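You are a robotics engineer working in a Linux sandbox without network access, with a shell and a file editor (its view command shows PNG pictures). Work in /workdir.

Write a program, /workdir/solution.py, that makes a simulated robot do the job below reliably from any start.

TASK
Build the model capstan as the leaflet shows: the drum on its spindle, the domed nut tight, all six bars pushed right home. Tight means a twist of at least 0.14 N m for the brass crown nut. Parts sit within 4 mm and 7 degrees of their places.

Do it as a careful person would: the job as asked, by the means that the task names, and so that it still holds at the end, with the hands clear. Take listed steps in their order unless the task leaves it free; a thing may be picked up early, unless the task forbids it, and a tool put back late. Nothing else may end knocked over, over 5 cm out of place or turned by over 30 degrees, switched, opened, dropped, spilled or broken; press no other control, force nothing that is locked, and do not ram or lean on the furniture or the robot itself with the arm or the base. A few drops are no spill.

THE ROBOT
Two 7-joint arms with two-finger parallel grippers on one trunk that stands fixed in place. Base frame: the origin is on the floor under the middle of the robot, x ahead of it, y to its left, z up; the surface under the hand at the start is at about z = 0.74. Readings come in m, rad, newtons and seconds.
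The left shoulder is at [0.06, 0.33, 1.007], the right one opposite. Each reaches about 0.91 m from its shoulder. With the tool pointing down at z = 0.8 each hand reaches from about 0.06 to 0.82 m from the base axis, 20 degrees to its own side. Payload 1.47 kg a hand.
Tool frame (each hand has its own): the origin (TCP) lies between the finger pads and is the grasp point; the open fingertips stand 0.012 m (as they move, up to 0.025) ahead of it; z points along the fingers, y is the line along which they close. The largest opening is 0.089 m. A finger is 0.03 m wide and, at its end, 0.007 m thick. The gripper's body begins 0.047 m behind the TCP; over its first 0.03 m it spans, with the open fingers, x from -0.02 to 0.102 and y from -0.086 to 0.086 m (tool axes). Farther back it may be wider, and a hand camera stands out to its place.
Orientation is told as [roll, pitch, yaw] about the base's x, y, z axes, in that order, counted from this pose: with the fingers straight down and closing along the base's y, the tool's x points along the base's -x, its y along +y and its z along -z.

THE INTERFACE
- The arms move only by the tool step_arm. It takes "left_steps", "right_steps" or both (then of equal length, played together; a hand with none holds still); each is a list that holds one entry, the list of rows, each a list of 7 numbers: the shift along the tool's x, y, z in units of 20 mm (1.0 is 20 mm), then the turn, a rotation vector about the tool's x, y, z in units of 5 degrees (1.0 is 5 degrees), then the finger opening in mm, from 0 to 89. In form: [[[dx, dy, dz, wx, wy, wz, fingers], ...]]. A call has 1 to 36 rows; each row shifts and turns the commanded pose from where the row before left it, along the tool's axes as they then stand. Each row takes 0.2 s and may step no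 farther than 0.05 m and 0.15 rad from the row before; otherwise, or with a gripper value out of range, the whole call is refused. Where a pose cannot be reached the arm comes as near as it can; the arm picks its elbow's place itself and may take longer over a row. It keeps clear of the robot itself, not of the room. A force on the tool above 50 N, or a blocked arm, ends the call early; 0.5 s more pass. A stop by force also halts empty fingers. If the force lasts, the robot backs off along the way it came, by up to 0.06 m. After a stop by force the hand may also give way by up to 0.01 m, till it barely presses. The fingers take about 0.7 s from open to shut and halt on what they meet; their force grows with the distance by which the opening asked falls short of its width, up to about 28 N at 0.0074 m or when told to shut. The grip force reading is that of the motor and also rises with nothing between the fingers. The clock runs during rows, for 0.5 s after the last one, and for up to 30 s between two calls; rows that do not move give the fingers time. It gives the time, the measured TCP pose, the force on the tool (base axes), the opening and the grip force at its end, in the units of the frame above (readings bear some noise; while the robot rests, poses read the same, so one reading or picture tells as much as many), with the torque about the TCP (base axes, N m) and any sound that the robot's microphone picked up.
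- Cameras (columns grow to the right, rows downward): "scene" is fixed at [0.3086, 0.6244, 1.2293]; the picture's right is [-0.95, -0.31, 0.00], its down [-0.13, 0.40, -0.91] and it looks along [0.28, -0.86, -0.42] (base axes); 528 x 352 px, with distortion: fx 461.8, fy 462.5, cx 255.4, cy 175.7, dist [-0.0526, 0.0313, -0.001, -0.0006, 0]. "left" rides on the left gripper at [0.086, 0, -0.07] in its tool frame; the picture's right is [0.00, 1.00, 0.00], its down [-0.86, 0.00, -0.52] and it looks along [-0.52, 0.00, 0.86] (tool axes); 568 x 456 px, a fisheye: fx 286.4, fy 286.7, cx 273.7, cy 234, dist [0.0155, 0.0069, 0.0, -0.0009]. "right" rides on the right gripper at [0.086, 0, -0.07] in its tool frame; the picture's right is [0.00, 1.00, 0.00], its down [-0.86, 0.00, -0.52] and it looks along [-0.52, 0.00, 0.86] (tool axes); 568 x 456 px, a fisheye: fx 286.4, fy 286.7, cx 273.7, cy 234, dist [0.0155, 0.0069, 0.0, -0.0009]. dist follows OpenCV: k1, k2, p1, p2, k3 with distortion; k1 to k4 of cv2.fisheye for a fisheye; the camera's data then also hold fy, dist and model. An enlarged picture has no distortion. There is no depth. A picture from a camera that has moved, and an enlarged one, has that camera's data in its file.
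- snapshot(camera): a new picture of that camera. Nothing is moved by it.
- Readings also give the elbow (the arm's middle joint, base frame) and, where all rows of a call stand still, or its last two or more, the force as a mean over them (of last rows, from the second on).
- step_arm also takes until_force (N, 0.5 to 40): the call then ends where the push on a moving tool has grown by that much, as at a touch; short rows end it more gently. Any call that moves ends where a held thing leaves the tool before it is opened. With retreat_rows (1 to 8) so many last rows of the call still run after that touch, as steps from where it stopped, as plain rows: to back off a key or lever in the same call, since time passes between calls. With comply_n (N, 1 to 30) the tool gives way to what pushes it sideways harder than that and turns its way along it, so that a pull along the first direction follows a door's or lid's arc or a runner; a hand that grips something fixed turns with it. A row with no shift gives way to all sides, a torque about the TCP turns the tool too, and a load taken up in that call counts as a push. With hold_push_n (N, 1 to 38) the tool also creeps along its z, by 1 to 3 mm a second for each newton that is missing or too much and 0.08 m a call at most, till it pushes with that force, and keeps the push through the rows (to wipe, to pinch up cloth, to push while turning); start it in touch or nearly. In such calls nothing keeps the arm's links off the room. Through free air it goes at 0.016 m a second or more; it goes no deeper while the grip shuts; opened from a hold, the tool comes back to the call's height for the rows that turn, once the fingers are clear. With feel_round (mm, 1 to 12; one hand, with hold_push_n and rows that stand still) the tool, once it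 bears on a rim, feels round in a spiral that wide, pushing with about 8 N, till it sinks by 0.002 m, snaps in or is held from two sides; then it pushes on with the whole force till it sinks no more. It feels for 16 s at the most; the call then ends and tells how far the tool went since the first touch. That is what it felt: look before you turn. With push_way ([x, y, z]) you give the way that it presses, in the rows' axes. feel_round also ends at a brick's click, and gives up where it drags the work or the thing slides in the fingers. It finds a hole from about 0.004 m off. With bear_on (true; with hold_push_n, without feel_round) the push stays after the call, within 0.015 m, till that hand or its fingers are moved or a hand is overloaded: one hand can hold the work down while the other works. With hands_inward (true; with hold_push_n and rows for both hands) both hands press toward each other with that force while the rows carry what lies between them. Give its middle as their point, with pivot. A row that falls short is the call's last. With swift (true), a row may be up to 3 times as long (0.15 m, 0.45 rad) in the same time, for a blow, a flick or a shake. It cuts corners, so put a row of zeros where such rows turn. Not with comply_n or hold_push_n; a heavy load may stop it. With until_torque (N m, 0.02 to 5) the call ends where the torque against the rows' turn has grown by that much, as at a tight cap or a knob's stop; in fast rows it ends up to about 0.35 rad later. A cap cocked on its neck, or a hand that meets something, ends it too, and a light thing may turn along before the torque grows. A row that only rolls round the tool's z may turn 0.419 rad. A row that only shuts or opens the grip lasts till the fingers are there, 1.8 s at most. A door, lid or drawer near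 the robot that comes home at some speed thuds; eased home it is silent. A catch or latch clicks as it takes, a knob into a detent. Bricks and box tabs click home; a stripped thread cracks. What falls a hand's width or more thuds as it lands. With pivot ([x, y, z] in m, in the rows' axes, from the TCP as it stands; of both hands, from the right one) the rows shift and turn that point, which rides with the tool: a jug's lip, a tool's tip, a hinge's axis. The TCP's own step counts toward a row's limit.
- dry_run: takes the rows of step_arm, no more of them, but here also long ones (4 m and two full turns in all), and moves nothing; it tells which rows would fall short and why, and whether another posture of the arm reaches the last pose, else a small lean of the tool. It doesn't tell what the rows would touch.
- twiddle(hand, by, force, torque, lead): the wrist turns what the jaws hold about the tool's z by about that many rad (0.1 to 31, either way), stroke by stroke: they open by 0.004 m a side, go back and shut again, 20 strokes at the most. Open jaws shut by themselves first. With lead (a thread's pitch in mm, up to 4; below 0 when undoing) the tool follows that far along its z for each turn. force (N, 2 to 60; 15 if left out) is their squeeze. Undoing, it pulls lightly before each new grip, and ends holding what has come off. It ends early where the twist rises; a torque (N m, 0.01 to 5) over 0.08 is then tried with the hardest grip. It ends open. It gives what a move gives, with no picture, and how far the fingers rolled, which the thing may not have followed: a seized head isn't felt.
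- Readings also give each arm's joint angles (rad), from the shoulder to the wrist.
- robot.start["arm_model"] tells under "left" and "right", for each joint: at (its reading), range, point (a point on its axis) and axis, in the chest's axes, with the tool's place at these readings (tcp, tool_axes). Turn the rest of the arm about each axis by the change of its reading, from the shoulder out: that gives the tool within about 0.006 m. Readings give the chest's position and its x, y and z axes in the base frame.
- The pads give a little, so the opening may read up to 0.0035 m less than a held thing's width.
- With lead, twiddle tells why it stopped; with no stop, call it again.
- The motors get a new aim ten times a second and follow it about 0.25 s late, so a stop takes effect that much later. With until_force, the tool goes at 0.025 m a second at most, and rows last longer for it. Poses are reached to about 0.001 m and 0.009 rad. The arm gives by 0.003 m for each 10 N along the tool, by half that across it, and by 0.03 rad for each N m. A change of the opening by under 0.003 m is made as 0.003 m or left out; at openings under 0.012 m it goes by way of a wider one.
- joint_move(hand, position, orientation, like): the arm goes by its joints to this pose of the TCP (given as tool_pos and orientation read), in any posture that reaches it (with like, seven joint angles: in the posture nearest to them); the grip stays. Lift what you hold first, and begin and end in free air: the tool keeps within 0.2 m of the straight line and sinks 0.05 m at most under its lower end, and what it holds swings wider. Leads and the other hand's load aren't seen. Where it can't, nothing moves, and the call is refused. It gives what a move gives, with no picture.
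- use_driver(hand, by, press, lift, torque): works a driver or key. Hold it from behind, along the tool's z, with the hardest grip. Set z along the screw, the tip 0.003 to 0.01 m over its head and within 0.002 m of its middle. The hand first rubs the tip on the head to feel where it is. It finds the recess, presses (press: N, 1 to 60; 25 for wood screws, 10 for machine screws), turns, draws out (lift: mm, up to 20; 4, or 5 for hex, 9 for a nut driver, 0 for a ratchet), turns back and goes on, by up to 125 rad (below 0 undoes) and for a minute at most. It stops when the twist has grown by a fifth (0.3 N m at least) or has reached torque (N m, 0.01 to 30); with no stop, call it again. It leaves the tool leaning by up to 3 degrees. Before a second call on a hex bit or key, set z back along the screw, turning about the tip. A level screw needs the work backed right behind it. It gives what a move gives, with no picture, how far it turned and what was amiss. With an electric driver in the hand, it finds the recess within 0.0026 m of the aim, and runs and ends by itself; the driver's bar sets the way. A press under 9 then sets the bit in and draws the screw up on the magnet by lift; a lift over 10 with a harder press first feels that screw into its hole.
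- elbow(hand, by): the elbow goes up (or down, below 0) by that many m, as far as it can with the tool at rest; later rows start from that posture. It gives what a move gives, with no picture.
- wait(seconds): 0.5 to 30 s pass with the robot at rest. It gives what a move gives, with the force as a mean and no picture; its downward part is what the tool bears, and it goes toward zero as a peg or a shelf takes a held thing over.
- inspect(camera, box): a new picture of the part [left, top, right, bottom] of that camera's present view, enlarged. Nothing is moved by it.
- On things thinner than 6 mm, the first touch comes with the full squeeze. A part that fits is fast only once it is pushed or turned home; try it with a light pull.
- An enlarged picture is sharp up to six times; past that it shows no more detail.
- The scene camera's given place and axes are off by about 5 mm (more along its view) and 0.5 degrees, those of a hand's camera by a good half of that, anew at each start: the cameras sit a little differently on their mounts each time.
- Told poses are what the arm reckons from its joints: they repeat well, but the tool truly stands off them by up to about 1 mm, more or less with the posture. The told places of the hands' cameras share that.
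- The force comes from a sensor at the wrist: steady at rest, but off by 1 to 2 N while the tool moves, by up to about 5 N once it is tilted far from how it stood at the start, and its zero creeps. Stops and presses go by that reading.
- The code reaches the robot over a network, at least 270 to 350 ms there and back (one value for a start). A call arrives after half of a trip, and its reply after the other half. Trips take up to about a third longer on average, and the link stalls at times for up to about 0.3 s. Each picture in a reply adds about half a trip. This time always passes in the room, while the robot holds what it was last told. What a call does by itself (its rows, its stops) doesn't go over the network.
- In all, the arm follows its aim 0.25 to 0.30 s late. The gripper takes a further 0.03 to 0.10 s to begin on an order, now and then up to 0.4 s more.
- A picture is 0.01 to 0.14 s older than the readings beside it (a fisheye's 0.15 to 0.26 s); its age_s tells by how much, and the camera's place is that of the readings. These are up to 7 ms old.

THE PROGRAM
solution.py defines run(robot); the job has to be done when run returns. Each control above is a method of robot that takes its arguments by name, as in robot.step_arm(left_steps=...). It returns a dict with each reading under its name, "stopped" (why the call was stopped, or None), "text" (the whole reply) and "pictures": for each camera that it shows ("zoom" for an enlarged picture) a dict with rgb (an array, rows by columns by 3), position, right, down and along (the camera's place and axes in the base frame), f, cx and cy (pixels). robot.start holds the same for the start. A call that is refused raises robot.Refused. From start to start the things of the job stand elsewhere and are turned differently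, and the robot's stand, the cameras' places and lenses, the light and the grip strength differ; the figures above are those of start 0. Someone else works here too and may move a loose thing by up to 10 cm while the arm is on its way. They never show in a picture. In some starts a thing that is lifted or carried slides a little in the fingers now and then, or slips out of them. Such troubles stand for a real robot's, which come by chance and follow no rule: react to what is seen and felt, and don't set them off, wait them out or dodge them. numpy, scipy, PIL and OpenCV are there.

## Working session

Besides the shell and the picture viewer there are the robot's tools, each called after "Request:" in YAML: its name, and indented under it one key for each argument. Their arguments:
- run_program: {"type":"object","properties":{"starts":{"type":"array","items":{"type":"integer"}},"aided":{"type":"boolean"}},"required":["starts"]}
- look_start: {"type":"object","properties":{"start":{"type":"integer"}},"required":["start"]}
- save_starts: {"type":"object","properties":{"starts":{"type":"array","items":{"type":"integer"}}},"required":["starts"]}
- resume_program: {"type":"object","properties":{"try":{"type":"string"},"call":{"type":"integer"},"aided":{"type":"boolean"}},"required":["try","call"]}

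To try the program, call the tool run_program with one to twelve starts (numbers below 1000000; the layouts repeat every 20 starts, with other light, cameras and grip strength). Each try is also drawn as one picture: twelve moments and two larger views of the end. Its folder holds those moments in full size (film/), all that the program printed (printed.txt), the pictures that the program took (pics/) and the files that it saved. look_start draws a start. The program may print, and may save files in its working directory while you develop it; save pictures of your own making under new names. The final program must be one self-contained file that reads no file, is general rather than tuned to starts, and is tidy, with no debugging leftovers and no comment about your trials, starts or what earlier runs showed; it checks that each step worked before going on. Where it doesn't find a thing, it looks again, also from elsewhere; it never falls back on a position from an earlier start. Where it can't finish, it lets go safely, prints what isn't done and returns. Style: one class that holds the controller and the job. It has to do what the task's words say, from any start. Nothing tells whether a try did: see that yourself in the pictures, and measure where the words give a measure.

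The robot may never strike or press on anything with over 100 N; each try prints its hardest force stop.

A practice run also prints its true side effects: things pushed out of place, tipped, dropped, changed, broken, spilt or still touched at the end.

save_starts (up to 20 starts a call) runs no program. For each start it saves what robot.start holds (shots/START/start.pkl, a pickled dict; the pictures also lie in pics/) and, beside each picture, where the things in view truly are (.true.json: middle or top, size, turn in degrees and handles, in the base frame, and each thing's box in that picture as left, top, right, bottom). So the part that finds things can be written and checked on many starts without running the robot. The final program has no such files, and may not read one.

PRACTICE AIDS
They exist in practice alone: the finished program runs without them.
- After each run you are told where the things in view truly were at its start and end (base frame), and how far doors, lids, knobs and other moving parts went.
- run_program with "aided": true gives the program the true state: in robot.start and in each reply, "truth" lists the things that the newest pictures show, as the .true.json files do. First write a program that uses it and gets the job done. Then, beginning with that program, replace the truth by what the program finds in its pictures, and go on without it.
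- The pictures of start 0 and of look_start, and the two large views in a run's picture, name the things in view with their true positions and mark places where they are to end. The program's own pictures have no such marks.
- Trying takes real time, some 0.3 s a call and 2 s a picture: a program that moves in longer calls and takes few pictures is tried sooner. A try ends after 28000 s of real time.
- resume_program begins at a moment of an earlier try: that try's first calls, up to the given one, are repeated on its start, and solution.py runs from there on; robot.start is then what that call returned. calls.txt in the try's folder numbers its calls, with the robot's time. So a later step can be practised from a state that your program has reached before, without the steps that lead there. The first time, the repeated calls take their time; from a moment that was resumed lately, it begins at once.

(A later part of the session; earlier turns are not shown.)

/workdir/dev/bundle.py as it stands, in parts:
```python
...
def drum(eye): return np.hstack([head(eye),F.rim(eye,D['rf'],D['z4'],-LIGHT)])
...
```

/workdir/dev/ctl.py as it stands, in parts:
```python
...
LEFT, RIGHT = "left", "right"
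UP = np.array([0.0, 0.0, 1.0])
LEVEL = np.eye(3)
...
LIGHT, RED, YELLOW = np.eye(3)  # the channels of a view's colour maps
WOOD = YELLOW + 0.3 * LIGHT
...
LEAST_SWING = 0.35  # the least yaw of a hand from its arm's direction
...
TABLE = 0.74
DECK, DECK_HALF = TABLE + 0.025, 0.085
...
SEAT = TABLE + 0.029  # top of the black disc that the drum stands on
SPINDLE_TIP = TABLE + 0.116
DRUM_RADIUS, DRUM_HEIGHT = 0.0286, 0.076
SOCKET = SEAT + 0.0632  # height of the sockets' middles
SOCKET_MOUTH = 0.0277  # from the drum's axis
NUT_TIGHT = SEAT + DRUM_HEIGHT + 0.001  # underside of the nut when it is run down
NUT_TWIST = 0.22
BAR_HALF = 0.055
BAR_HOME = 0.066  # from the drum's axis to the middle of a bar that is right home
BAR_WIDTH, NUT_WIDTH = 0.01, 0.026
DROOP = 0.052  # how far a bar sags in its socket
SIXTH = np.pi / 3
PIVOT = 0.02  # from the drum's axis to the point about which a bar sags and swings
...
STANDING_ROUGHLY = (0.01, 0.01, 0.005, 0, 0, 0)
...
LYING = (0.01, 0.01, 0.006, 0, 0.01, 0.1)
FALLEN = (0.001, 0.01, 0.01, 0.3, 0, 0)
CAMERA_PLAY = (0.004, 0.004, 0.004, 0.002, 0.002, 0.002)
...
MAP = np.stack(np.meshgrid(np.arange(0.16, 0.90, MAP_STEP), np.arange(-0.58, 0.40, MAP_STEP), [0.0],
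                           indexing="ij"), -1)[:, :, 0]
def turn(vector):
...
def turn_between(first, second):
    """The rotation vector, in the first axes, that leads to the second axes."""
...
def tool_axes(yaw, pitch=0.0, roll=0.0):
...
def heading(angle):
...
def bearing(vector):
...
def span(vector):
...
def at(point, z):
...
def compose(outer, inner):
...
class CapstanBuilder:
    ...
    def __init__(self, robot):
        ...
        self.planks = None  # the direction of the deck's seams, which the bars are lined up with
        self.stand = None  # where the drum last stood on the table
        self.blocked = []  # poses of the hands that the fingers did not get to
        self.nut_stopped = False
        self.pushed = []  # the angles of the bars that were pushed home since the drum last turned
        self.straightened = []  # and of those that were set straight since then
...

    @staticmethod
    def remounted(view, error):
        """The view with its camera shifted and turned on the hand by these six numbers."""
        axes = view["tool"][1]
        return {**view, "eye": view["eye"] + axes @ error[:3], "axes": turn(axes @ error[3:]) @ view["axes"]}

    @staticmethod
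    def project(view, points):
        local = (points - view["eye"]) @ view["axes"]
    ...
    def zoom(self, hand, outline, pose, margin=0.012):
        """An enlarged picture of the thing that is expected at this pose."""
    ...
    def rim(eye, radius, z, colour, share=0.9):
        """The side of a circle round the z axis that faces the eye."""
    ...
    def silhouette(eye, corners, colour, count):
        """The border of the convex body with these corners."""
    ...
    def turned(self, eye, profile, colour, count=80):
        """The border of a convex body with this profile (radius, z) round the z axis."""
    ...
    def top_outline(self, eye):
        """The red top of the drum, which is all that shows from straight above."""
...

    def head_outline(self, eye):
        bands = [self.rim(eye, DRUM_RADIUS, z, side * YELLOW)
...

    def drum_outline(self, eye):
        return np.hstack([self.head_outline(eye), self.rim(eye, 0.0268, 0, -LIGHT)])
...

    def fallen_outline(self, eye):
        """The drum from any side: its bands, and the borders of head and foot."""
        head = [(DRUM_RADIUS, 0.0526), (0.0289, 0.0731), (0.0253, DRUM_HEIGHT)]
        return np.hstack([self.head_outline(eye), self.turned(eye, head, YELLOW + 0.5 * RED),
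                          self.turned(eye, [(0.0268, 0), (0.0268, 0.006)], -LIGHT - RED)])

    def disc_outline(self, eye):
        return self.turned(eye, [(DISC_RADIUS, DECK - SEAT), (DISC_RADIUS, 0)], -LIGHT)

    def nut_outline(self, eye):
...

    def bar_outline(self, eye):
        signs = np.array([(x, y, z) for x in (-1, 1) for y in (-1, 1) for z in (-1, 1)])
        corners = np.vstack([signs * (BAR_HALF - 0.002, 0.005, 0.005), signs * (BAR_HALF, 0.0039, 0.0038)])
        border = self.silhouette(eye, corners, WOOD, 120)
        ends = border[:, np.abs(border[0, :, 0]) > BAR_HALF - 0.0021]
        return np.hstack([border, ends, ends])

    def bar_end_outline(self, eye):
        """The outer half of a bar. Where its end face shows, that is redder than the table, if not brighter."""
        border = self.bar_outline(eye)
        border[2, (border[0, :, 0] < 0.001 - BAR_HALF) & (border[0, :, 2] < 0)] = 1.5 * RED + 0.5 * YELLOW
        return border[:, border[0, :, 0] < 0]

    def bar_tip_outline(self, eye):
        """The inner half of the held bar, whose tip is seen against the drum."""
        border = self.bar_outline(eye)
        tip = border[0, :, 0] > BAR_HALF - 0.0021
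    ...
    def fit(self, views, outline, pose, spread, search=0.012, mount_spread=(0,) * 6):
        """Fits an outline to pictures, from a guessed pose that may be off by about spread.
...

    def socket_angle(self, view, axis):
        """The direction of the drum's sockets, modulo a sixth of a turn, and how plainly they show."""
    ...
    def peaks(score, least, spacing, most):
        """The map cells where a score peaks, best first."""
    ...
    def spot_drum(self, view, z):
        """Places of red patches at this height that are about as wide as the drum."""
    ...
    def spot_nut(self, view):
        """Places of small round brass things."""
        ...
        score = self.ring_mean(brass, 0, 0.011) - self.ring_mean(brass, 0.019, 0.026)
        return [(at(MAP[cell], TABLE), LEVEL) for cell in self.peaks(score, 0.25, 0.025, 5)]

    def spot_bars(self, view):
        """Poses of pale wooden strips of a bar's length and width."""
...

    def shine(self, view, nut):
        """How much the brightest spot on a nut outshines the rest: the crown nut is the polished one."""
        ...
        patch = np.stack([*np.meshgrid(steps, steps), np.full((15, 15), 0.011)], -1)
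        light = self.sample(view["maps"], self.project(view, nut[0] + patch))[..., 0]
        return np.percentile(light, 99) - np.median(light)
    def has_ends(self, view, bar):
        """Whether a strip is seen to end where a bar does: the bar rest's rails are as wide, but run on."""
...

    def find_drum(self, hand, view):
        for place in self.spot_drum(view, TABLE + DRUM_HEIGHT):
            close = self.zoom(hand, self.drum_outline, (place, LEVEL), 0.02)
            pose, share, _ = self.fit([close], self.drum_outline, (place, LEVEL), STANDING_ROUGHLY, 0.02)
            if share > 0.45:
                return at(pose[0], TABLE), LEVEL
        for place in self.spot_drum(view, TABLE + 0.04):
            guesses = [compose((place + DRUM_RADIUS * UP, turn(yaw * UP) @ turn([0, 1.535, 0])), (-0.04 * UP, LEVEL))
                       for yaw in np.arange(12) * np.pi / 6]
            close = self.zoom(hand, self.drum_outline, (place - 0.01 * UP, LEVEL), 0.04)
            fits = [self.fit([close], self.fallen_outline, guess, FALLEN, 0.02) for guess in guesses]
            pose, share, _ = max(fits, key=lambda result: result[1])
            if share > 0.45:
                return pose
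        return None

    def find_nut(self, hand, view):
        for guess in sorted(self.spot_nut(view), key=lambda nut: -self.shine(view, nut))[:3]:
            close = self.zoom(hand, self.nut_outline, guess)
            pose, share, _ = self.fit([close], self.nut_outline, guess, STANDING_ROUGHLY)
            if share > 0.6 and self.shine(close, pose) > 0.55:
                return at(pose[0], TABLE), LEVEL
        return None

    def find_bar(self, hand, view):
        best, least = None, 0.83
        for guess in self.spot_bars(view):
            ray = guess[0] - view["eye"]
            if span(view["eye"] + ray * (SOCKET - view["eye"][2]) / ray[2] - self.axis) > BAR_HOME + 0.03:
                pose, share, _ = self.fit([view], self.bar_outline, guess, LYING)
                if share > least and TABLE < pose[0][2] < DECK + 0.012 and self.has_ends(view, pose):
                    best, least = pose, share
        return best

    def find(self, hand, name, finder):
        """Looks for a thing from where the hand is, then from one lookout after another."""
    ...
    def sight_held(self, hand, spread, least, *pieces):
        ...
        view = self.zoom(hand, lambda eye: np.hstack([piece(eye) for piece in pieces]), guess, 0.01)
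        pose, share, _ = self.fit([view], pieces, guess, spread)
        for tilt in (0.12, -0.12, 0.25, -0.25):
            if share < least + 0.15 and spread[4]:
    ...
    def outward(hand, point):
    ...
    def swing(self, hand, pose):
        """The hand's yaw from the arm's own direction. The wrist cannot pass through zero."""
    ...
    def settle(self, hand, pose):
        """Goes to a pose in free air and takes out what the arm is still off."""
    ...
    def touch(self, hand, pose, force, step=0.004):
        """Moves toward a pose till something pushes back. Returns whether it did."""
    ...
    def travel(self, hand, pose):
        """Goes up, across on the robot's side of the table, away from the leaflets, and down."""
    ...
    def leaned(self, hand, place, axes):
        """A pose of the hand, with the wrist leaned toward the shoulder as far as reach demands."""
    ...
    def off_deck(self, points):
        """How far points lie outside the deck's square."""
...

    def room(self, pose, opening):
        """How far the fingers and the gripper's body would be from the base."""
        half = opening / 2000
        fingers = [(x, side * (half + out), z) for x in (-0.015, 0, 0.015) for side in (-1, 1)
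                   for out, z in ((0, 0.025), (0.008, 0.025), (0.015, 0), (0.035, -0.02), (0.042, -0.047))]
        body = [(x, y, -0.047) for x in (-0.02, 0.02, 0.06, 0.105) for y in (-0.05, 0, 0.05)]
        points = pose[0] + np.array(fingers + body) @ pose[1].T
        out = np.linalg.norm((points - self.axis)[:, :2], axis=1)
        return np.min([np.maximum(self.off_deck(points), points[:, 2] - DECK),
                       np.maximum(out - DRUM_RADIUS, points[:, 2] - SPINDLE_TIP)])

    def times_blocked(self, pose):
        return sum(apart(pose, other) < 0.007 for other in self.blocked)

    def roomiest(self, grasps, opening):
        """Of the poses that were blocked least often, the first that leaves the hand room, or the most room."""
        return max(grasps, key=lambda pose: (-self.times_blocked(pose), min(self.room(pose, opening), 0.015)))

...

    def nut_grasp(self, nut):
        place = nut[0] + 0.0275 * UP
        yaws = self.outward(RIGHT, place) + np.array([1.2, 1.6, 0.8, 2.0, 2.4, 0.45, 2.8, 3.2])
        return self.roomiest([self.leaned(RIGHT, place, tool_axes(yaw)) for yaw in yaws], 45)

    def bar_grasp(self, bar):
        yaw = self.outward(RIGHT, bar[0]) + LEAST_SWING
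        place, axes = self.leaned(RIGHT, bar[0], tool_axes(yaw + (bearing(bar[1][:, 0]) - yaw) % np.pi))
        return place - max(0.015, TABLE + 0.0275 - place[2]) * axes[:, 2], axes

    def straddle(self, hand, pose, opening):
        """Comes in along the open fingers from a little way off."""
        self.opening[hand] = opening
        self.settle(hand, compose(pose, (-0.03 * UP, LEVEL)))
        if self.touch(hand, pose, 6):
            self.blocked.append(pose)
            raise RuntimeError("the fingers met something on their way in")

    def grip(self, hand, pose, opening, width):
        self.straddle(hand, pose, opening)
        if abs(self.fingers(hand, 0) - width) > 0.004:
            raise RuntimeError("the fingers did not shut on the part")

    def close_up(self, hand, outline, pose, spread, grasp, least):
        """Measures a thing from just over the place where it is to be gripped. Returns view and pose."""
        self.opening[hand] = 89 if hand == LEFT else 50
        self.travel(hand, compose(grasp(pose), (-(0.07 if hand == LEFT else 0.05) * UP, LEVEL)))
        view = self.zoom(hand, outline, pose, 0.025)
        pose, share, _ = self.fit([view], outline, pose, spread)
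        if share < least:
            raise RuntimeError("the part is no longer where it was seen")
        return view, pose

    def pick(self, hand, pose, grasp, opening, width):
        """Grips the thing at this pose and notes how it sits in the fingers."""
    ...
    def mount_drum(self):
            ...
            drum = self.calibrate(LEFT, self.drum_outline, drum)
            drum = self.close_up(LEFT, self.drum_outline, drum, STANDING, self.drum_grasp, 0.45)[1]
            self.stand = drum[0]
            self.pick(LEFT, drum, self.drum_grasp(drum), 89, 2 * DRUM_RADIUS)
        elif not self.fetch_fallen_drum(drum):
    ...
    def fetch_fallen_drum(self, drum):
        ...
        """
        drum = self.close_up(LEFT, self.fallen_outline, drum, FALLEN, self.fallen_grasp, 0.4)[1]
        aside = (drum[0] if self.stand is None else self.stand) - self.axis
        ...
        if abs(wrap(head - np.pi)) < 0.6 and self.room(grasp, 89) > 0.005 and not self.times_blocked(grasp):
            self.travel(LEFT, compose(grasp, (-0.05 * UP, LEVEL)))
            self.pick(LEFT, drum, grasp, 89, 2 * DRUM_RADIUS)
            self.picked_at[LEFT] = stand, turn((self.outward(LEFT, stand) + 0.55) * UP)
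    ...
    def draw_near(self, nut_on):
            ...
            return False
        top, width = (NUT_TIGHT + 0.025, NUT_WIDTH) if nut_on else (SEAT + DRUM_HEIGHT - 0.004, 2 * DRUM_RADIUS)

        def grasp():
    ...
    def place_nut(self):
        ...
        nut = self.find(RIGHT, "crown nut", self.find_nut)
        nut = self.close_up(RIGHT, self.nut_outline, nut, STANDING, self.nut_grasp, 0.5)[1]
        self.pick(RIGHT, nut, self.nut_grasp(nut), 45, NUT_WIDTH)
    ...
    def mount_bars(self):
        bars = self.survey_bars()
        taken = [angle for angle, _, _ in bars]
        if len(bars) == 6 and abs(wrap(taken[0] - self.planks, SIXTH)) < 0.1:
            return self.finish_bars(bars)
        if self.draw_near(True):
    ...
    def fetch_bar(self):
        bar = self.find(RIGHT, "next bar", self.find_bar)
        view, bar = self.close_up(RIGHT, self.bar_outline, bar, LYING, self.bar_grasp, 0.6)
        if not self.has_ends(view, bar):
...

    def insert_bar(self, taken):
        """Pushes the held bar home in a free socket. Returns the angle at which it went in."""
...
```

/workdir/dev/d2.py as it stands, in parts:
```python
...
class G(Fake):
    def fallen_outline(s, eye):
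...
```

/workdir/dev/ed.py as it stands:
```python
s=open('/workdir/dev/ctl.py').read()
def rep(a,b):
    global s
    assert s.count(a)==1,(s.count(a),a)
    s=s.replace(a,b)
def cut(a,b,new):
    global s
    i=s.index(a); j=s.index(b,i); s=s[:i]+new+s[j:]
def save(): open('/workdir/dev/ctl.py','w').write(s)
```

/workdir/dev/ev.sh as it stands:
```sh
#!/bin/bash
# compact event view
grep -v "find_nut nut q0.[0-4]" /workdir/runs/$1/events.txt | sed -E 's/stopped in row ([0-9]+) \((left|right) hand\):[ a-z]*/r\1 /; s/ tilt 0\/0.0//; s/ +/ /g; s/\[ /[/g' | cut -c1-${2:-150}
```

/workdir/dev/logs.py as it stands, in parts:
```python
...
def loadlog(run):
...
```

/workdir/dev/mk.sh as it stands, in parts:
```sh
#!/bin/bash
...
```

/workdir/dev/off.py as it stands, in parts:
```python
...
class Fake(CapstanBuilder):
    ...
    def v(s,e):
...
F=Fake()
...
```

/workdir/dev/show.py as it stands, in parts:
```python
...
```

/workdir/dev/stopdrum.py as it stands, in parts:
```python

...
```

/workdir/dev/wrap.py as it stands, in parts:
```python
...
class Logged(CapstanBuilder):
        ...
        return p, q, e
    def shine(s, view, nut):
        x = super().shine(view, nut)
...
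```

```bash
cd /workdir/dev; python - <<'E'
from ed import *
cut("    def head_outline(self","    def drum_outline","""    def band_outline(self, eye):
        return np.hstack([self.rim(eye, DRUM_RADIUS, z, side * YELLOW)
                          for z, side in ((0.0526, 1), (0.0580, -1), (0.0678, 1), (0.0728, -1))])

    def head_outline(self, eye):
        top = self.top_outline(eye)
        return np.hstack([self.band_outline(eye), top[:, top[0, :, :2] @ eye[:2] < 0]])

""")
cut("    def fallen_outline(self","    def disc_outline","""    def fallen_outline(self, eye):
        \"\"\"The drum from any side: its bands, and the borders of head, flanks and foot.\"\"\"
        head = self.turned(eye, [(DRUM_RADIUS, 0.051), (0.0289, 0.0731), (0.0253, DRUM_HEIGHT)], RED + YELLOW)
        body = self.turned(eye, [(0.0258, 0.006), (0.019, 0.05)], RED, 240)
        foot = self.turned(eye, [(0.0268, 0), (0.0268, 0.006)], -LIGHT - RED, 40)
        flanks = body[:, (body[0, :, 2] > 0.007) & (body[0, :, 2] < 0.04)]
        return np.hstack([self.band_outline(eye), head[:, head[0, :, 2] > 0.0512], flanks, foot])

""")
cut("    def bar_outline(self","    def bar_tip_outline","""    def bar_outline(self, eye):
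        \"\"\"Where a bar's end face shows, that is redder than the table, if not brighter.\"\"\"
        signs = np.array([(x, y, z) for x in (-1, 1) for y in (-1, 1) for z in (-1, 1)])
        corners = np.vstack([signs * (BAR_HALF - 0.002, 0.005, 0.005), signs * (BAR_HALF, 0.0039, 0.0038)])
        border = self.silhouette(eye, corners, WOOD, 120)
        along = np.abs(border[0, :, 0])
        border[2, (along > BAR_HALF - 0.001) & (border[0, :, 2] < 0)] = 1.5 * RED + 0.5 * YELLOW
        ends = border[:, along > BAR_HALF - 0.0021]
        return np.hstack([border, ends, ends])

    def bar_end_outline(self, eye):
        \"\"\"The outer half of a bar.\"\"\"
        border = self.bar_outline(eye)
        return border[:, border[0, :, 0] < 0]

""")
rep("""    @staticmethod
    def sample(maps, pixels):""","""    @staticmethod
    def in_line(view, point, z):
        \"\"\"The place at this height that is seen in line with a point.\"\"\"
        ray = point - view["eye"]
        return view["eye"] + ray * (z - view["eye"][2]) / ray[2]

    @staticmethod
    def sample(maps, pixels):""")
rep("""        return [(at(MAP[cell], TABLE), LEVEL) for cell in self.peaks(score, 0.25, 0.025, 5)]
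""","""        return [at(MAP[cell], TABLE) for cell in self.peaks(score, 0.25, 0.025, 5)]
""")
rep("""    def shine(self, view, nut):""","""    def footings(self, view, place, height):
        \"\"\"Where a thing may stand that was spotted by a point at this height: on the drum, deck or table.\"\"\"
        top, deck = [at(self.in_line(view, place + height * UP, z + height), z) for z in (DRUM_TOP, DECK)]
        options = [(top, span(top - self.axis) < DRUM_RADIUS), (deck, self.off_deck(deck) < 0), (place, True)]
        return [foot for foot, borne in options if borne]

    def shine(self, view, nut):""")
rep("self.project(view, nut[0] + patch))","self.project(view, nut + patch))")
rep("SOCKET = SEAT + 0.0632","DRUM_TOP = SEAT + DRUM_HEIGHT\nSOCKET = SEAT + 0.0632")
rep("NUT_TIGHT = SEAT + DRUM_HEIGHT + 0.001","NUT_TIGHT = DRUM_TOP + 0.001")
rep("(SEAT + DRUM_HEIGHT - 0.004, 2 * DRUM_RADIUS)","(DRUM_TOP - 0.004, 2 * DRUM_RADIUS)")
cut("    def find_drum(self","    def find(self","""    def find_drum(self, hand, view):
        for place in self.spot_drum(view, TABLE + DRUM_HEIGHT):
            for foot in self.footings(view, place, DRUM_HEIGHT):
                close = self.zoom(hand, self.drum_outline, (foot, LEVEL), 0.02)
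                pose, share, _ = self.fit([close], self.drum_outline, (foot, LEVEL), STANDING_ROUGHLY, 0.02)
                if share > 0.45:
                    return at(pose[0], foot[2]), LEVEL
        for place in self.spot_drum(view, TABLE + 0.04):
            for yaw in np.arange(18) * np.pi / 9:
                middle = place + DRUM_RADIUS * UP, turn(yaw * UP) @ turn([0, FALLEN_TILT, 0])
                pose, share, _ = self.fit([view], self.fallen_outline, compose(middle, (-0.04 * UP, LEVEL)), FALLEN, 0.02)
                if share > 0.58:
                    return pose
        return None

    def find_nut(self, hand, view):
        for place in sorted(self.spot_nut(view), key=lambda place: -self.shine(view, place))[:3]:
            for foot in self.footings(view, place, 0.009):
                close = self.zoom(hand, self.nut_outline, (foot, LEVEL))
                pose, share, _ = self.fit([close], self.nut_outline, (foot, LEVEL), STANDING_ROUGHLY)
                if share > 0.6 and self.shine(close, pose[0]) > 0.55:
                    return at(pose[0], foot[2]), LEVEL
        return None

    def find_bar(self, hand, view):
        \"\"\"The loose bar that shows best, of those where the fingers were blocked least often.\"\"\"
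        found = []
        for guess in self.spot_bars(view):
            if span(self.in_line(view, guess[0], SOCKET) - self.axis) > BAR_HOME + 0.03:
                pose, share, _ = self.fit([view], self.bar_outline, guess, LYING)
                if share > 0.83 and TABLE < pose[0][2] < DECK + 0.012 and self.has_ends(view, pose):
                    found.append((share - sum(span(pose[0] - other[0]) < 0.025 for other in self.blocked), pose))
        return max(found, key=lambda bar: bar[0])[1] if found else None

""")
rep("DROOP = 0.052","FALLEN_TILT = 1.535  # of a drum that lies on its head's and its foot's rims\nDROOP = 0.052")
rep("FALLEN = (0.001","LEANING = (0.01, 0.01, 0.002, 0, 0.2, 0.1)\nFALLEN = (0.001")
rep("""        self.nut_stopped = False
        self.pushed""","""        self.radius = DRUM_RADIUS  # of the capstan as far as it is built
        self.nut_stopped = False
        self.pushed""")
cut("    def room(self","    def times_blocked","""    def room(self, pose, opening):
        \"\"\"How far the fingers and the gripper's body would be from the model.\"\"\"
        half = opening / 2000
        fingers = [(x, side * (half + out), z) for x in (-0.015, 0, 0.015) for side in (-1, 1)
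                   for out, z in ((0, 0.025), (0.008, 0.025), (0.015, 0), (0.035, -0.02), (0.042, -0.047))]
        body = [(x, y, -0.047) for x in (-0.02, 0.02, 0.06, 0.105) for y in np.linspace(-0.05, 0.05, 5)]
        points = pose[0] + np.array(fingers + body) @ pose[1].T
        out, z = np.linalg.norm((points - self.axis)[:, :2], axis=1), points[:, 2]
        return np.min([np.maximum(self.off_deck(points), z - DECK), np.maximum(out - self.radius, z - SOCKET - 0.008),
                       np.maximum(out - DRUM_RADIUS, z - SPINDLE_TIP)])

    def hover(self, pose, opening, least):
        \"\"\"A pose drawn back along the fingers, by at least so much, till the hand is clear of the model.\"\"\"
        poses = [compose(pose, (-back * UP, LEVEL)) for back in np.arange(least, 0.17, 0.01)]
        return max(poses, key=lambda pose: min(self.room(pose, opening), 0.005))

""")
cut("    def nut_grasp(self","    def grip(self","""    def nut_grasp(self, nut):
        swings = sorted(np.arange(0.45, 5.8, 0.05), key=lambda swing: abs(swing - 1.2))
        yaws = self.outward(RIGHT, nut[0]) + np.array(swings)
        return self.roomiest([self.leaned(RIGHT, nut[0] + 0.0275 * UP + shift * heading(yaw), tool_axes(yaw))
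                              for shift in (0, 0.006, -0.006) for yaw in yaws], 45)

    def bar_grasp(self, bar):
        \"\"\"At the bar's middle or else, with the very fingertips, toward either end.\"\"\"
        first = self.outward(RIGHT, bar[0]) + LEAST_SWING
        grasps = []
        for yaw in np.arange((bearing(bar[1][:, 0]) - first) % np.pi, 2 * (np.pi - LEAST_SWING), np.pi) + first:
            for shift, depth in ((0, 0.015), (-0.018, 0.02), (0.018, 0.02)):
                place, axes = self.leaned(RIGHT, bar[0] + shift * heading(yaw), tool_axes(yaw))
                grasps.append((place - max(depth, TABLE + 0.0275 - place[2]) * axes[:, 2], axes))
        return self.roomiest(grasps, BAR_OPENING)

    def straddle(self, hand, pose, opening):
        \"\"\"Comes in along the open fingers from a little way off.\"\"\"
        self.opening[hand] = opening
        start = self.hover(pose, opening, 0.03)
        if np.linalg.norm(turn_between(self.aim[hand][1], start[1])) > 0.3:
            self.travel(hand, start)
        self.settle(hand, start)
        if self.touch(hand, pose, 6):
            self.blocked.append(pose)
            raise RuntimeError("the fingers met something on their way in")

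""")
rep("BAR_WIDTH, NUT_WIDTH = 0.01, 0.026\n","BAR_WIDTH, NUT_WIDTH = 0.01, 0.026\nBAR_OPENING = 20  # of the fingers, in mm, on their way down to a loose bar\n")
cut("    def close_up(self","    def pick(self","""    def close_up(self, hand, outline, pose, spread, grasp, least):
        \"\"\"Measures a thing from just over the place where it is to be gripped. Returns pose, share and view.\"\"\"
        self.opening[hand], back = (89, 0.07) if hand == LEFT else (50, 0.05)
        self.travel(hand, self.hover(grasp(pose), self.opening[hand], back))
        view = self.zoom(hand, outline, pose, 0.025)
        pose, share, _ = self.fit([view], outline, pose, spread)
        if share < least:
            raise RuntimeError("the part is no longer where it was seen")
        return pose, share, view

""")
rep("self.drum_grasp, 0.45)[1]\n            self.stand = drum[0]\n","self.drum_grasp, 0.45)[0]\n            self.stand = drum[0] if self.stand is None else self.stand\n")
rep("where the drum last stood on the table","where the drum first stood")
rep("self.fallen_grasp, 0.4)[1]","self.fallen_grasp, 0.45)[0]")
rep("self.nut_grasp, 0.5)[1]","self.nut_grasp, 0.5)[0]")
rep("""            self.travel(LEFT, compose(grasp, (-0.05 * UP, LEVEL)))
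            self.pick(LEFT, drum, grasp""","""            self.pick(LEFT, drum, grasp""")
cut("        view, bar = self.close_up(RIGHT","    def insert_bar","""        bar, share, view = self.close_up(RIGHT, self.bar_outline, bar, LYING, self.bar_grasp, 0.42)
        if share < 0.75:  # it may lean on a rail of the rest
            leaning = self.in_line(view, bar[0], TABLE + 0.014), bar[1]
            bar, share, _ = self.fit([view], self.bar_outline, leaning, LEANING)
        if share < 0.55 or not self.has_ends(view, bar):
            raise RuntimeError("what looked like a bar is none")
        self.pick(RIGHT, bar, self.bar_grasp(bar), BAR_OPENING, BAR_WIDTH)

""")
rep("""        taken = [angle for angle, _, _ in bars]
""","""        taken = [angle for angle, _, _ in bars]
        self.radius = BAR_HOME + BAR_HALF if bars else DRUM_RADIUS
""")
save()
E
cat > b5.py <<'E'
from off import *
for run,i in (('033_start14',81),('033_start14',85),('033_start15',65)):
    log=loadlog(run); e=log[i]; F.mount_error['right']=e['error']; v=F.v(e); g=e['fits'][0][1]
    c=np.array(min(tr(e,BAR),key=lambda t:np.linalg.norm(t['centre']-g[0]))['centre'])
    p,q0,_=F.fit([v],F.bar_outline,g,LYING)
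    p,q,_=F.fit([v],F.bar_outline,(F.in_line(v,p[0],TABLE+0.014),p[1]),LEANING); print(c,round(q0,2),np.r_[p[1].T@(p[0]-c)*1000,np.degrees(np.arcsin(p[1][2,0])),q].round(2),F.has_ends(v,p))
E
python b5.py; python show.py 033_start14 2 1 81+ 85
```

```text
[ 0.487 -0.266  0.755] 0.47 [-1.56 -0.27 -0.89  9.76  0.51] False
[ 0.487 -0.266  0.755] 0.52 [-2.94 -0.83 -0.91 -4.04  0.41] False
[ 0.459 -0.213  0.753] 0.68 [ -3.43   0.37   3.17 -10.32   0.94] True
```

View /workdir/dev/a.png

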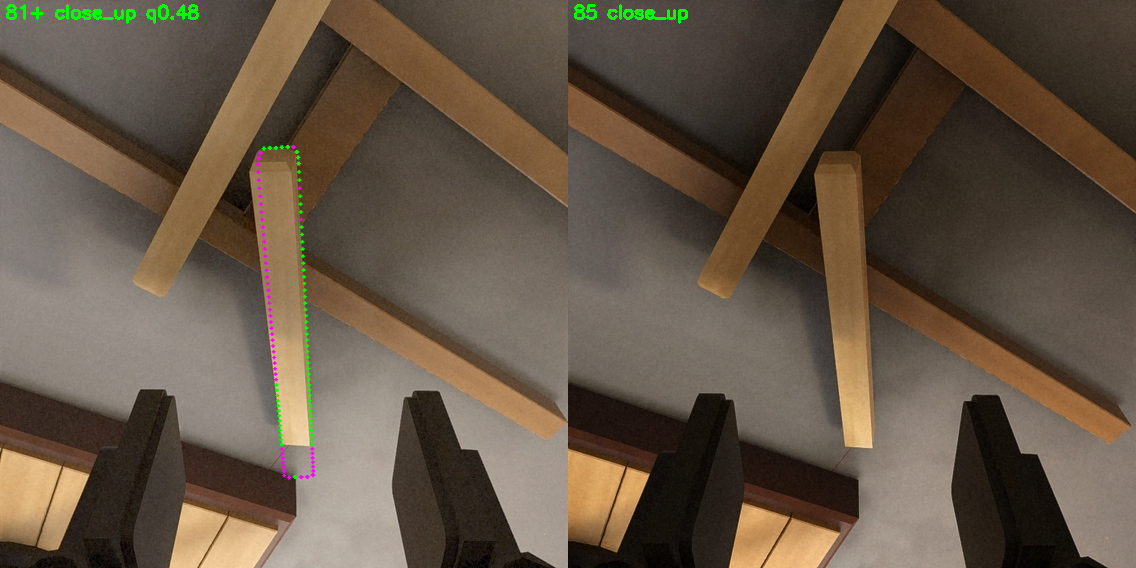

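```bash
cd /workdir/dev; python - <<'E'
from ed import *
cut("        pose, share, _ = self.fit([view], pieces, guess, spread)\n","        if share < least:","""        pose, share = self.fit_tilted(view, pieces, guess, spread, least + 0.15)
""")
rep("""    def socket_angle(self, view, axis):""","""    def fit_tilted(self, view, outline, guess, spread, enough):
        \"\"\"Fits an outline and, till its share is enough, fits it again from tilted guesses.\"\"\"
        best = guess, 0.0
        for tilt in (0, 0.12, -0.12, 0.25, -0.25) if spread[4] else (0,):
            if best[1] < enough:
                result = self.fit([view], outline, (guess[0], guess[1] @ turn([0, tilt, 0])), spread)
                best = max(best, result[:2], key=lambda fitted: fitted[1])
        return best

    def socket_angle(self, view, axis):""")
rep("""            bar, share, _ = self.fit([view], self.bar_outline, leaning, LEANING)
        if share < 0.55""","""            bar, share = self.fit_tilted(view, self.bar_outline, leaning, LEANING, 0.85)
        if share < 0.6""")
save()
E
cat > b5.py <<'E'
from off import *
for run,i in (('033_start14',81),('033_start14',85),('033_start15',65)):
    log=loadlog(run); e=log[i]; F.mount_error['right']=e['error']; v=F.v(e); g=e['fits'][0][1]
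    c=np.array(min(tr(e,BAR),key=lambda t:np.linalg.norm(t['centre']-g[0]))['centre'])
    p0,q0,_=F.fit([v],F.bar_outline,g,LYING)
    for sp in (LEANING,(0.01,0.01,0.002,0.1,0.1,0.1),(0.01,0.01,0.002,0,0.1,0.1)):
        p,q=F.fit_tilted(v,F.bar_outline,(F.in_line(v,p0[0],TABLE+0.014),p0[1]),sp,0.85); print(c,round(q0,2),np.r_[p[1].T@(p[0]-c)*1000,np.degrees(np.arcsin(p[1][2,0])),q].round(2),F.has_ends(v,p))
E
python b5.py
```

```text
[ 0.487 -0.266  0.755] 0.47 [ 1.03 -1.23  1.88 10.82  0.53] False
[ 0.487 -0.266  0.755] 0.47 [-0.57 -0.84 -0.8   9.12  0.9 ] False
[ 0.487 -0.266  0.755] 0.47 [ 1.13 -1.23  2.01 10.91  0.53] False
[ 0.487 -0.266  0.755] 0.52 [ 1.57 -1.45  2.5  11.2   0.6 ] False
[ 0.487 -0.266  0.755] 0.52 [ 0.16 -1.17  0.23  9.87  0.9 ] False
[ 0.487 -0.266  0.755] 0.52 [ 1.69 -1.45  2.67 11.3   0.6 ] False
[ 0.459 -0.213  0.753] 0.68 [ -3.43   0.37   3.17 -10.32   0.94] True
[ 0.459 -0.213  0.753] 0.68 [-2.    0.12  0.85 -8.77  0.96] True
[ 0.459 -0.213  0.753] 0.68 [ -3.16   0.37   2.77 -10.02   0.92] True
```

```bash
cd /workdir/dev; python - <<'E'
from ed import *
rep("LEANING = (0.01, 0.01, 0.002, 0, 0.2, 0.1)","LEANING = (0.01, 0.01, 0.002, 0.1, 0.1, 0.1)")
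rep("""        if share < 0.6 or not self.has_ends(view, bar):""","""        if share < (0.6 if self.has_ends(view, bar) else 0.85):""")
save()
s=open('wrap.py').read()
s=s.replace("""    def shine(s, view, nut):""","""    def straddle(s, hand, pose, opening):
        s.ev('straddle', pose[0].round(3), 'swing %.2f' % s.swing(hand, pose), 'room %.1f' % (1000 * s.room(pose, opening))); super().straddle(hand, pose, opening)
    def shine(s, view, nut):""")
open('wrap.py','w').write(s)
E
cat stopdrum.py > probe.py; echo "LIMIT=3" >> probe.py; ./mk.sh dev/probe.py
```

```text
(no output)
```

Request:
resume_program:
  try: "031_start0"
  call: 70
  aided: true

```text
start 0: the program ran to its end; ended at 281 s after 88 calls; force stops 0; side effects: none; picture: runs/040_start0/film.png
truly, at the start (base frame, m): planked capstan base middle [0.51, -0.052, 0.798], turned -93.0 degrees; capstan drum middle [0.552, 0.104, 0.778], turned -97.0 degrees; capstan bar middle [0.554, -0.316, 0.757], turned -77.0 degrees; capstan bar middle [0.595, -0.308, 0.757], turned -82.0 degrees; capstan bar middle [0.636, -0.3, 0.757], turned -78.0 degrees; capstan bar middle [0.677, -0.292, 0.757], turned -76.0 degrees; capstan bar middle [0.719, -0.284, 0.757], turned -81.0 degrees; capstan bar middle [0.76, -0.276, 0.757], turned -79.0 degrees; brass crown nut middle [0.504, -0.181, 0.748], turned 45.0 degrees; orange funnel middle [0.508, 0.26, 0.761], turned -90.0 degrees; brass thumb nut middle [0.573, 0.26, 0.748], turned 90.0 degrees; safety goggles middle [0.15, -0.7, 0.987], turned -180.0 degrees; brass thumb nut middle [0.635, 0.26, 0.748], turned 90.0 degrees; towing winch middle [0.441, 0.335, 0.753], turned -96.0 degrees; ballast bar middle [0.503, 0.335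, 0.748], turned -93.0 degrees; ballast bar middle [0.553, 0.335, 0.748], turned -87.0 degrees
truly, at the end (base frame, m): planked capstan base middle [0.51, -0.052, 0.798], turned -93.0 degrees; capstan drum middle [0.51, -0.052, 0.807], turned -132.0 degrees; capstan bar middle [0.554, -0.316, 0.757], turned -77.0 degrees; capstan bar middle [0.595, -0.308, 0.757], turned -82.0 degrees; capstan bar middle [0.636, -0.3, 0.757], turned -78.0 degrees; capstan bar middle [0.677, -0.292, 0.757], turned -76.0 degrees; capstan bar middle [0.719, -0.284, 0.757], turned -81.0 degrees; capstan bar middle [0.76, -0.276, 0.757], turned -79.0 degrees; brass crown nut middle [0.504, -0.181, 0.748], turned 45.0 degrees; towing winch middle [0.441, 0.335, 0.753], turned -96.0 degrees; bar rest middle [0.657, -0.296, 0.746], turned -79.0 degrees; orange funnel middle [0.508, 0.26, 0.761], turned -90.0 degrees; green tugboat deck middle [0.411, 0.562, 0.754], turned -90.0 degrees; ballast bar middle [0.553, 0.335, 0.748], turned -87.0 degrees; brass thumb nut middle [0.573, 0.26, 0.748], turned 90.0 degrees; blue rudder servo middle [0.608, 0.335, 0.754], turned -80.0 degrees
drum on the spindle: it found no way there; nothing moved
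dev limit
```

Request:
resume_program:
  try: "031_start6"
  call: 38
  aided: true

```text
start 6: the program ran to its end; ended at 176 s after 56 calls; force stops 0; side effects: none; picture: runs/041_start6/film.png
truly, at the start (base frame, m): planked capstan base middle [0.631, -0.075, 0.798], turned -63.0 degrees; capstan drum middle [0.577, 0.109, 0.778], turned -55.0 degrees; capstan bar middle [0.442, -0.271, 0.757], turned -112.0 degrees; capstan bar middle [0.48, -0.288, 0.757], turned -117.0 degrees; capstan bar middle [0.518, -0.305, 0.757], turned -113.0 degrees; capstan bar middle [0.557, -0.323, 0.757], turned -111.0 degrees; capstan bar middle [0.595, -0.34, 0.757], turned -116.0 degrees; capstan bar middle [0.633, -0.357, 0.757], turned -114.0 degrees; brass crown nut middle [0.445, -0.098, 0.748], turned -147.0 degrees; safety goggles middle [0.2, -0.7, 0.987], turned -180.0 degrees; bar rest middle [0.538, -0.314, 0.746], turned -114.0 degrees; orange funnel middle [0.558, 0.26, 0.761], turned -90.0 degrees; brass thumb nut middle [0.623, 0.26, 0.748], turned 90.0 degrees; towing winch middle [0.491, 0.335, 0.753], turned -96.0 degrees; brass thumb nut middle [0.685, 0.26, 0.748], turned 90.0 degrees; ballast bar middle [0.553, 0.335, 0.748], turned -93.0 degrees
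truly, at the end (base frame, m): planked capstan base middle [0.631, -0.075, 0.798], turned -63.0 degrees; capstan drum middle [0.631, -0.075, 0.807], turned 5.0 degrees; capstan bar middle [0.442, -0.271, 0.757], turned -112.0 degrees; capstan bar middle [0.48, -0.288, 0.757], turned -117.0 degrees; capstan bar middle [0.518, -0.305, 0.757], turned -113.0 degrees; capstan bar middle [0.557, -0.323, 0.757], turned -111.0 degrees; capstan bar middle [0.595, -0.34, 0.757], turned -116.0 degrees; capstan bar middle [0.633, -0.357, 0.757], turned -114.0 degrees; brass crown nut middle [0.445, -0.098, 0.748], turned -147.0 degrees; bar rest middle [0.538, -0.314, 0.746], turned -114.0 degrees; towing winch middle [0.491, 0.335, 0.753], turned -96.0 degrees; orange funnel middle [0.558, 0.26, 0.761], turned -90.0 degrees; green tugboat deck middle [0.461, 0.562, 0.754], turned -90.0 degrees; ballast bar middle [0.603, 0.335, 0.748], turned -87.0 degrees; brass thumb nut middle [0.623, 0.26, 0.748], turned 90.0 degrees; blue rudder servo middle [0.658, 0.335, 0.754], turned -80.0 degrees
dev limit
```

Request:
resume_program:
  try: "031_start5"
  call: 24
  aided: true

```text
start 5: the program ran to its end; ended at 69 s after 19 calls; force stops 0; side effects: none; picture: runs/042_start5/film.png
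truly, at the start (base frame, m): planked capstan base middle [0.456, 0.025, 0.798], turned 92.0 degrees; capstan drum middle [0.444, 0.178, 0.778], turned -67.0 degrees; capstan bar middle [0.388, -0.189, 0.757], turned -87.0 degrees; capstan bar middle [0.43, -0.188, 0.757], turned -92.0 degrees; capstan bar middle [0.472, -0.187, 0.757], turned -88.0 degrees; capstan bar middle [0.514, -0.186, 0.757], turned -86.0 degrees; capstan bar middle [0.556, -0.185, 0.757], turned -91.0 degrees; capstan bar middle [0.598, -0.184, 0.757], turned -89.0 degrees; brass crown nut middle [0.295, -0.192, 0.748], turned 12.0 degrees; orange funnel middle [0.458, 0.31, 0.761], turned -90.0 degrees; brass thumb nut middle [0.523, 0.31, 0.748], turned 90.0 degrees; bar rest middle [0.493, -0.186, 0.746], turned -89.0 degrees; capstan leaflet middle [0.786, 0.058, 0.873], turned -91.0 degrees; brass thumb nut middle [0.585, 0.31, 0.748], turned 90.0 degrees; ballast bar middle [0.453, 0.385, 0.748], turned -93.0 degrees; ballast bar middle [0.503, 0.385, 0.748], turned -87.0 degrees
truly, at the end (base frame, m): planked capstan base middle [0.456, 0.025, 0.798], turned 92.0 degrees; capstan drum middle [0.445, 0.196, 0.768], turned -67.0 degrees; capstan bar middle [0.388, -0.189, 0.757], turned -87.0 degrees; capstan bar middle [0.43, -0.188, 0.757], turned -92.0 degrees; capstan bar middle [0.472, -0.187, 0.757], turned -88.0 degrees; capstan bar middle [0.514, -0.186, 0.757], turned -86.0 degrees; capstan bar middle [0.556, -0.185, 0.757], turned -91.0 degrees; capstan bar middle [0.598, -0.184, 0.757], turned -89.0 degrees; brass crown nut middle [0.295, -0.192, 0.748], turned 12.0 degrees; towing winch middle [0.391, 0.385, 0.753], turned -96.0 degrees; orange funnel middle [0.458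, 0.31, 0.761], turned -90.0 degrees; ballast bar middle [0.453, 0.385, 0.748], turned -93.0 degrees; bar rest middle [0.493, -0.186, 0.746], turned -89.0 degrees; ballast bar middle [0.503, 0.385, 0.748], turned -87.0 degrees; brass thumb nut middle [0.523, 0.31, 0.748], turned 90.0 degrees; blue rudder servo middle [0.558, 0.385, 0.754], turned -80.0 degrees
drum on the spindle: the part is no longer where it was seen
dev limit
```

```bash
cd /workdir/dev; for r in 040_start0 041_start6 042_start5; do echo == $r; ./ev.sh $r 220 | grep -v "find_base\|is_seated\|find_drum drum q0.[012]\|fallen q0.[23]"; done
```

```text
== 040_start0
 114.2 #6 find_drum fallen q0.47 [0.5858 0.1048 0.767 ] err [0.9 -8.3 -0.4] tilt 88/88.0 
 114.2 #6 find_drum fallen q0.48 [0.5859 0.1047 0.767 ] err [0.9 -8.3 -0.3] tilt 88/88.0 
 122.7 #10 find_drum fallen q0.71 [0.5842 0.1041 0.7665] err [2.5 -6.6 0.1] tilt 88/88.0 
 128.2 #13 close_up fallen q0.73 [0.5867 0.1066 0.7649] err [-0.8 -4.3 1.7] tilt 88/88.0 
 128.2 straddle [0.634 0.113 0.775] swing 0.50 room 29.8
 153.5 > touch r9 [0.5339, 0.1324, 0.774] [0.4, 0.0, 0.3]
 158.8 #18 find_drum fallen q0.82 [0.5835 0.1308 0.7662] err [0.5 -6.5 0.5] tilt 88/88.0 
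 165.4 #20 close_up fallen q0.67 [0.5834 0.1308 0.7659] err [0.1 -5.9 0.8] tilt 88/88.0 
 165.4 straddle [0.518 0.134 0.774] swing 3.48 room 14.9
 196.6 PROBLEM it found no way there; nothing moved ['mount_drum', 'sight_base', 'unwind', 'unwind', 'take_posture', 'call', '_answer'] [0.4797, 0.0591, 1.0001] [0.002, -0.004, 0.206] [2.44, -0.656, -1.52, 1.812, -0.668,
 205.0 > touch r9 [0.5306, 0.1409, 0.8079] [0.1, 0.5, 0.2]
 217.6 UNWOUND left [1.969, -0.332, -1.386, 2.489, -1.714, 0.789, -1.091]
 217.6 #26 find_drum drum q0.79 [0.5373 0.1386 0.7366] err [-1.2 -5.8 3.3] 
 232.0 #29 calibrate drum q0.70 [0.5344 0.1438 0.74 ] err [0.7 -0.1 0. ] [0.3 5.1 -3.9 -1. 2.6 -0.1]
 238.6 #30 close_up drum q0.81 [0.5348 0.1438 0.74 ] err [0.2 -0.2 -0.1] 
 238.6 straddle [0.535 0.144 0.806] swing 0.55 room 45.9
 255.0 #31 sight_base disc q0.95 [0.51 -0.0511 0.769 ] err [0.1 0.8 -0. ] 
 255.0 #32 fit_tilted drum q0.55 [0.5113 -0.0569 0.878 ] err [0.6 -0. -0.4] tilt 0/0.6 
 255.0 held [32.8 0.2 58.5] slid [0.7 0.2 -0.3] [-0. 0.5 0. ]
 266.5 > touch r27 [0.51, -0.0515, 0.8582] [0.5, -0.3, -0.8]
 268.6 > touch r6 [0.5098, -0.0519, 0.8484] [0.9, -0.1, -0.7]
== 041_start6
 70.5 #6 find_drum fallen q0.41 [0.4765 -0.1181 0.7674] err [-9.3 -7.4 -0.7] tilt 88/88.0 
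 70.5 #6 find_drum fallen q0.40 [0.4767 -0.1185 0.7674] err [-9.3 -7.2 -0.7] tilt 88/88.0 
 70.5 #6 find_drum fallen q0.84 [0.4828 -0.0656 0.7665] err [-3.1 -2.1 0.3] tilt 88/88.1 
 80.6 #11 close_up fallen q0.53 [0.4824 -0.0657 0.7674] err [-1.4 -3. -0.6] tilt 88/88.1 
 80.6 straddle [0.503 -0.097 0.777] swing 1.34 room 22.0
 107.0 > touch r9 [0.6569, 0.1124, 0.776] [0.3, 0.5, 0.4]
 111.8 #16 find_drum fallen q0.80 [0.6942 0.1137 0.7674] err [-1.2 -0.8 -0.7] tilt 88/88.1 
 121.3 #18 close_up fallen q0.75 [0.6947 0.1149 0.7669] err [-0.2 0.1 -0.2] tilt 88/88.1 
 121.3 straddle [0.629 0.115 0.775] swing 3.49 room 24.6
 147.8 #19 sight_base disc q0.92 [0.6334 -0.0779 0.769 ] err [-1.7 -2.7 1.9] 
 147.8 #19 sight_base disc q0.92 [0.6332 -0.0779 0.7693] err [-1.7 -2.7 1.6] 
 147.8 #20 fit_tilted drum q0.45 [0.6332 -0.0803 0.8777] err [-1.4 -2.2 0.6] tilt 1/0.7 
 147.8 #20 fit_tilted drum q0.40 [0.6311 -0.0793 0.8771] err [0.5 -1.3 -0.7] tilt 1/3.4 
 147.8 #20 fit_tilted drum q0.37 [0.6331 -0.0802 0.8785] err [-2. -2.1 -0.1] tilt 1/2.8 
 147.8 #20 fit_tilted drum q0.26 [0.6335 -0.0792 0.8775] err [-1.5 -1.1 0.9] tilt 1/11.7 
 147.8 #20 fit_tilted drum q0.29 [0.6347 -0.0796 0.879 ] err [-3.3 -1.5 0.8] tilt 1/5.5 
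 147.8 held [45.2 -1.3 50.3] slid [-0.5 -1.3 1.6] [-0.2 -0.6 -0. ]
 160.4 > touch r27 [0.6249, -0.0755, 0.8593] [-1.5, -0.2, -0.4]
 162.7 > touch r8 [0.625, -0.0757, 0.8438] [-2.5, -0.2, -1.7]
== 042_start5
 48.7 #6 find_drum fallen q0.53 [0.4459 0.1527 0.7668] err [-7.1 -7.7 -0.1] tilt 88/88.1 
 48.7 #6 find_drum fallen q0.78 [0.4509 0.1525 0.7663] err [-3.5 -6.3 0.4] tilt 88/88.0 
 59.6 #10 close_up fallen q0.42 [0.4476 0.1602 0.7646] err [-2.2 -1.7 2. ] tilt 88/88.0 
 59.6 PROBLEM the part is no longer where it was seen ['mount_drum', 'fetch_fallen_drum', 'close_up'] [0.4499, 0.2004, 0.8458] [0.002, 0.002, 1.595] [0.318, -0.002, 0.002, 2.428, 0.003, 0.717, -1.229] 2.19 times; it has 
```

```bash
cd /workdir/dev; ./ev.sh 042_start5 200 | tail -8; python show.py 042_start5 3 1 10+ 12+ 13+
```

```text
 48.7 #6 find_drum fallen q0.27 [0.4224 0.1948 0.7677] err [-14.4 -6.3 -1. ] tilt 88/88.0 
 48.7 #6 find_drum fallen q0.29 [0.403 0.1776 0.7666] err [7.6 -2.2 0. ] tilt 88/88.0 
 48.7 #6 find_drum fallen q0.53 [0.4459 0.1527 0.7668] err [-7.1 -7.7 -0.1] tilt 88/88.1 
 48.7 #6 find_drum fallen q0.78 [0.4509 0.1525 0.7663] err [-3.5 -6.3 0.4] tilt 88/88.0 
 59.6 #10 close_up fallen q0.42 [0.4476 0.1602 0.7646] err [-2.2 -1.7 2. ] tilt 88/88.0 
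 59.6 PROBLEM the part is no longer where it was seen ['mount_drum', 'fetch_fallen_drum', 'close_up'] [0.4499, 0.2004, 0.8458] [0.002, 0.002, 1.595] [0.318, -0.002, 0.002, 2.428, 0.003, 0.717, -1.229]
 62.6 #12 find_base capstan q0.94 [0.4571 0.0324 0.7667] err [-7.4 -1.3 2.2] 
 62.6 #13 drum_is_seated capstan q0.95 [0.4571 0.0325 0.7671] err [-7.5 -1.3 1.9] 
```

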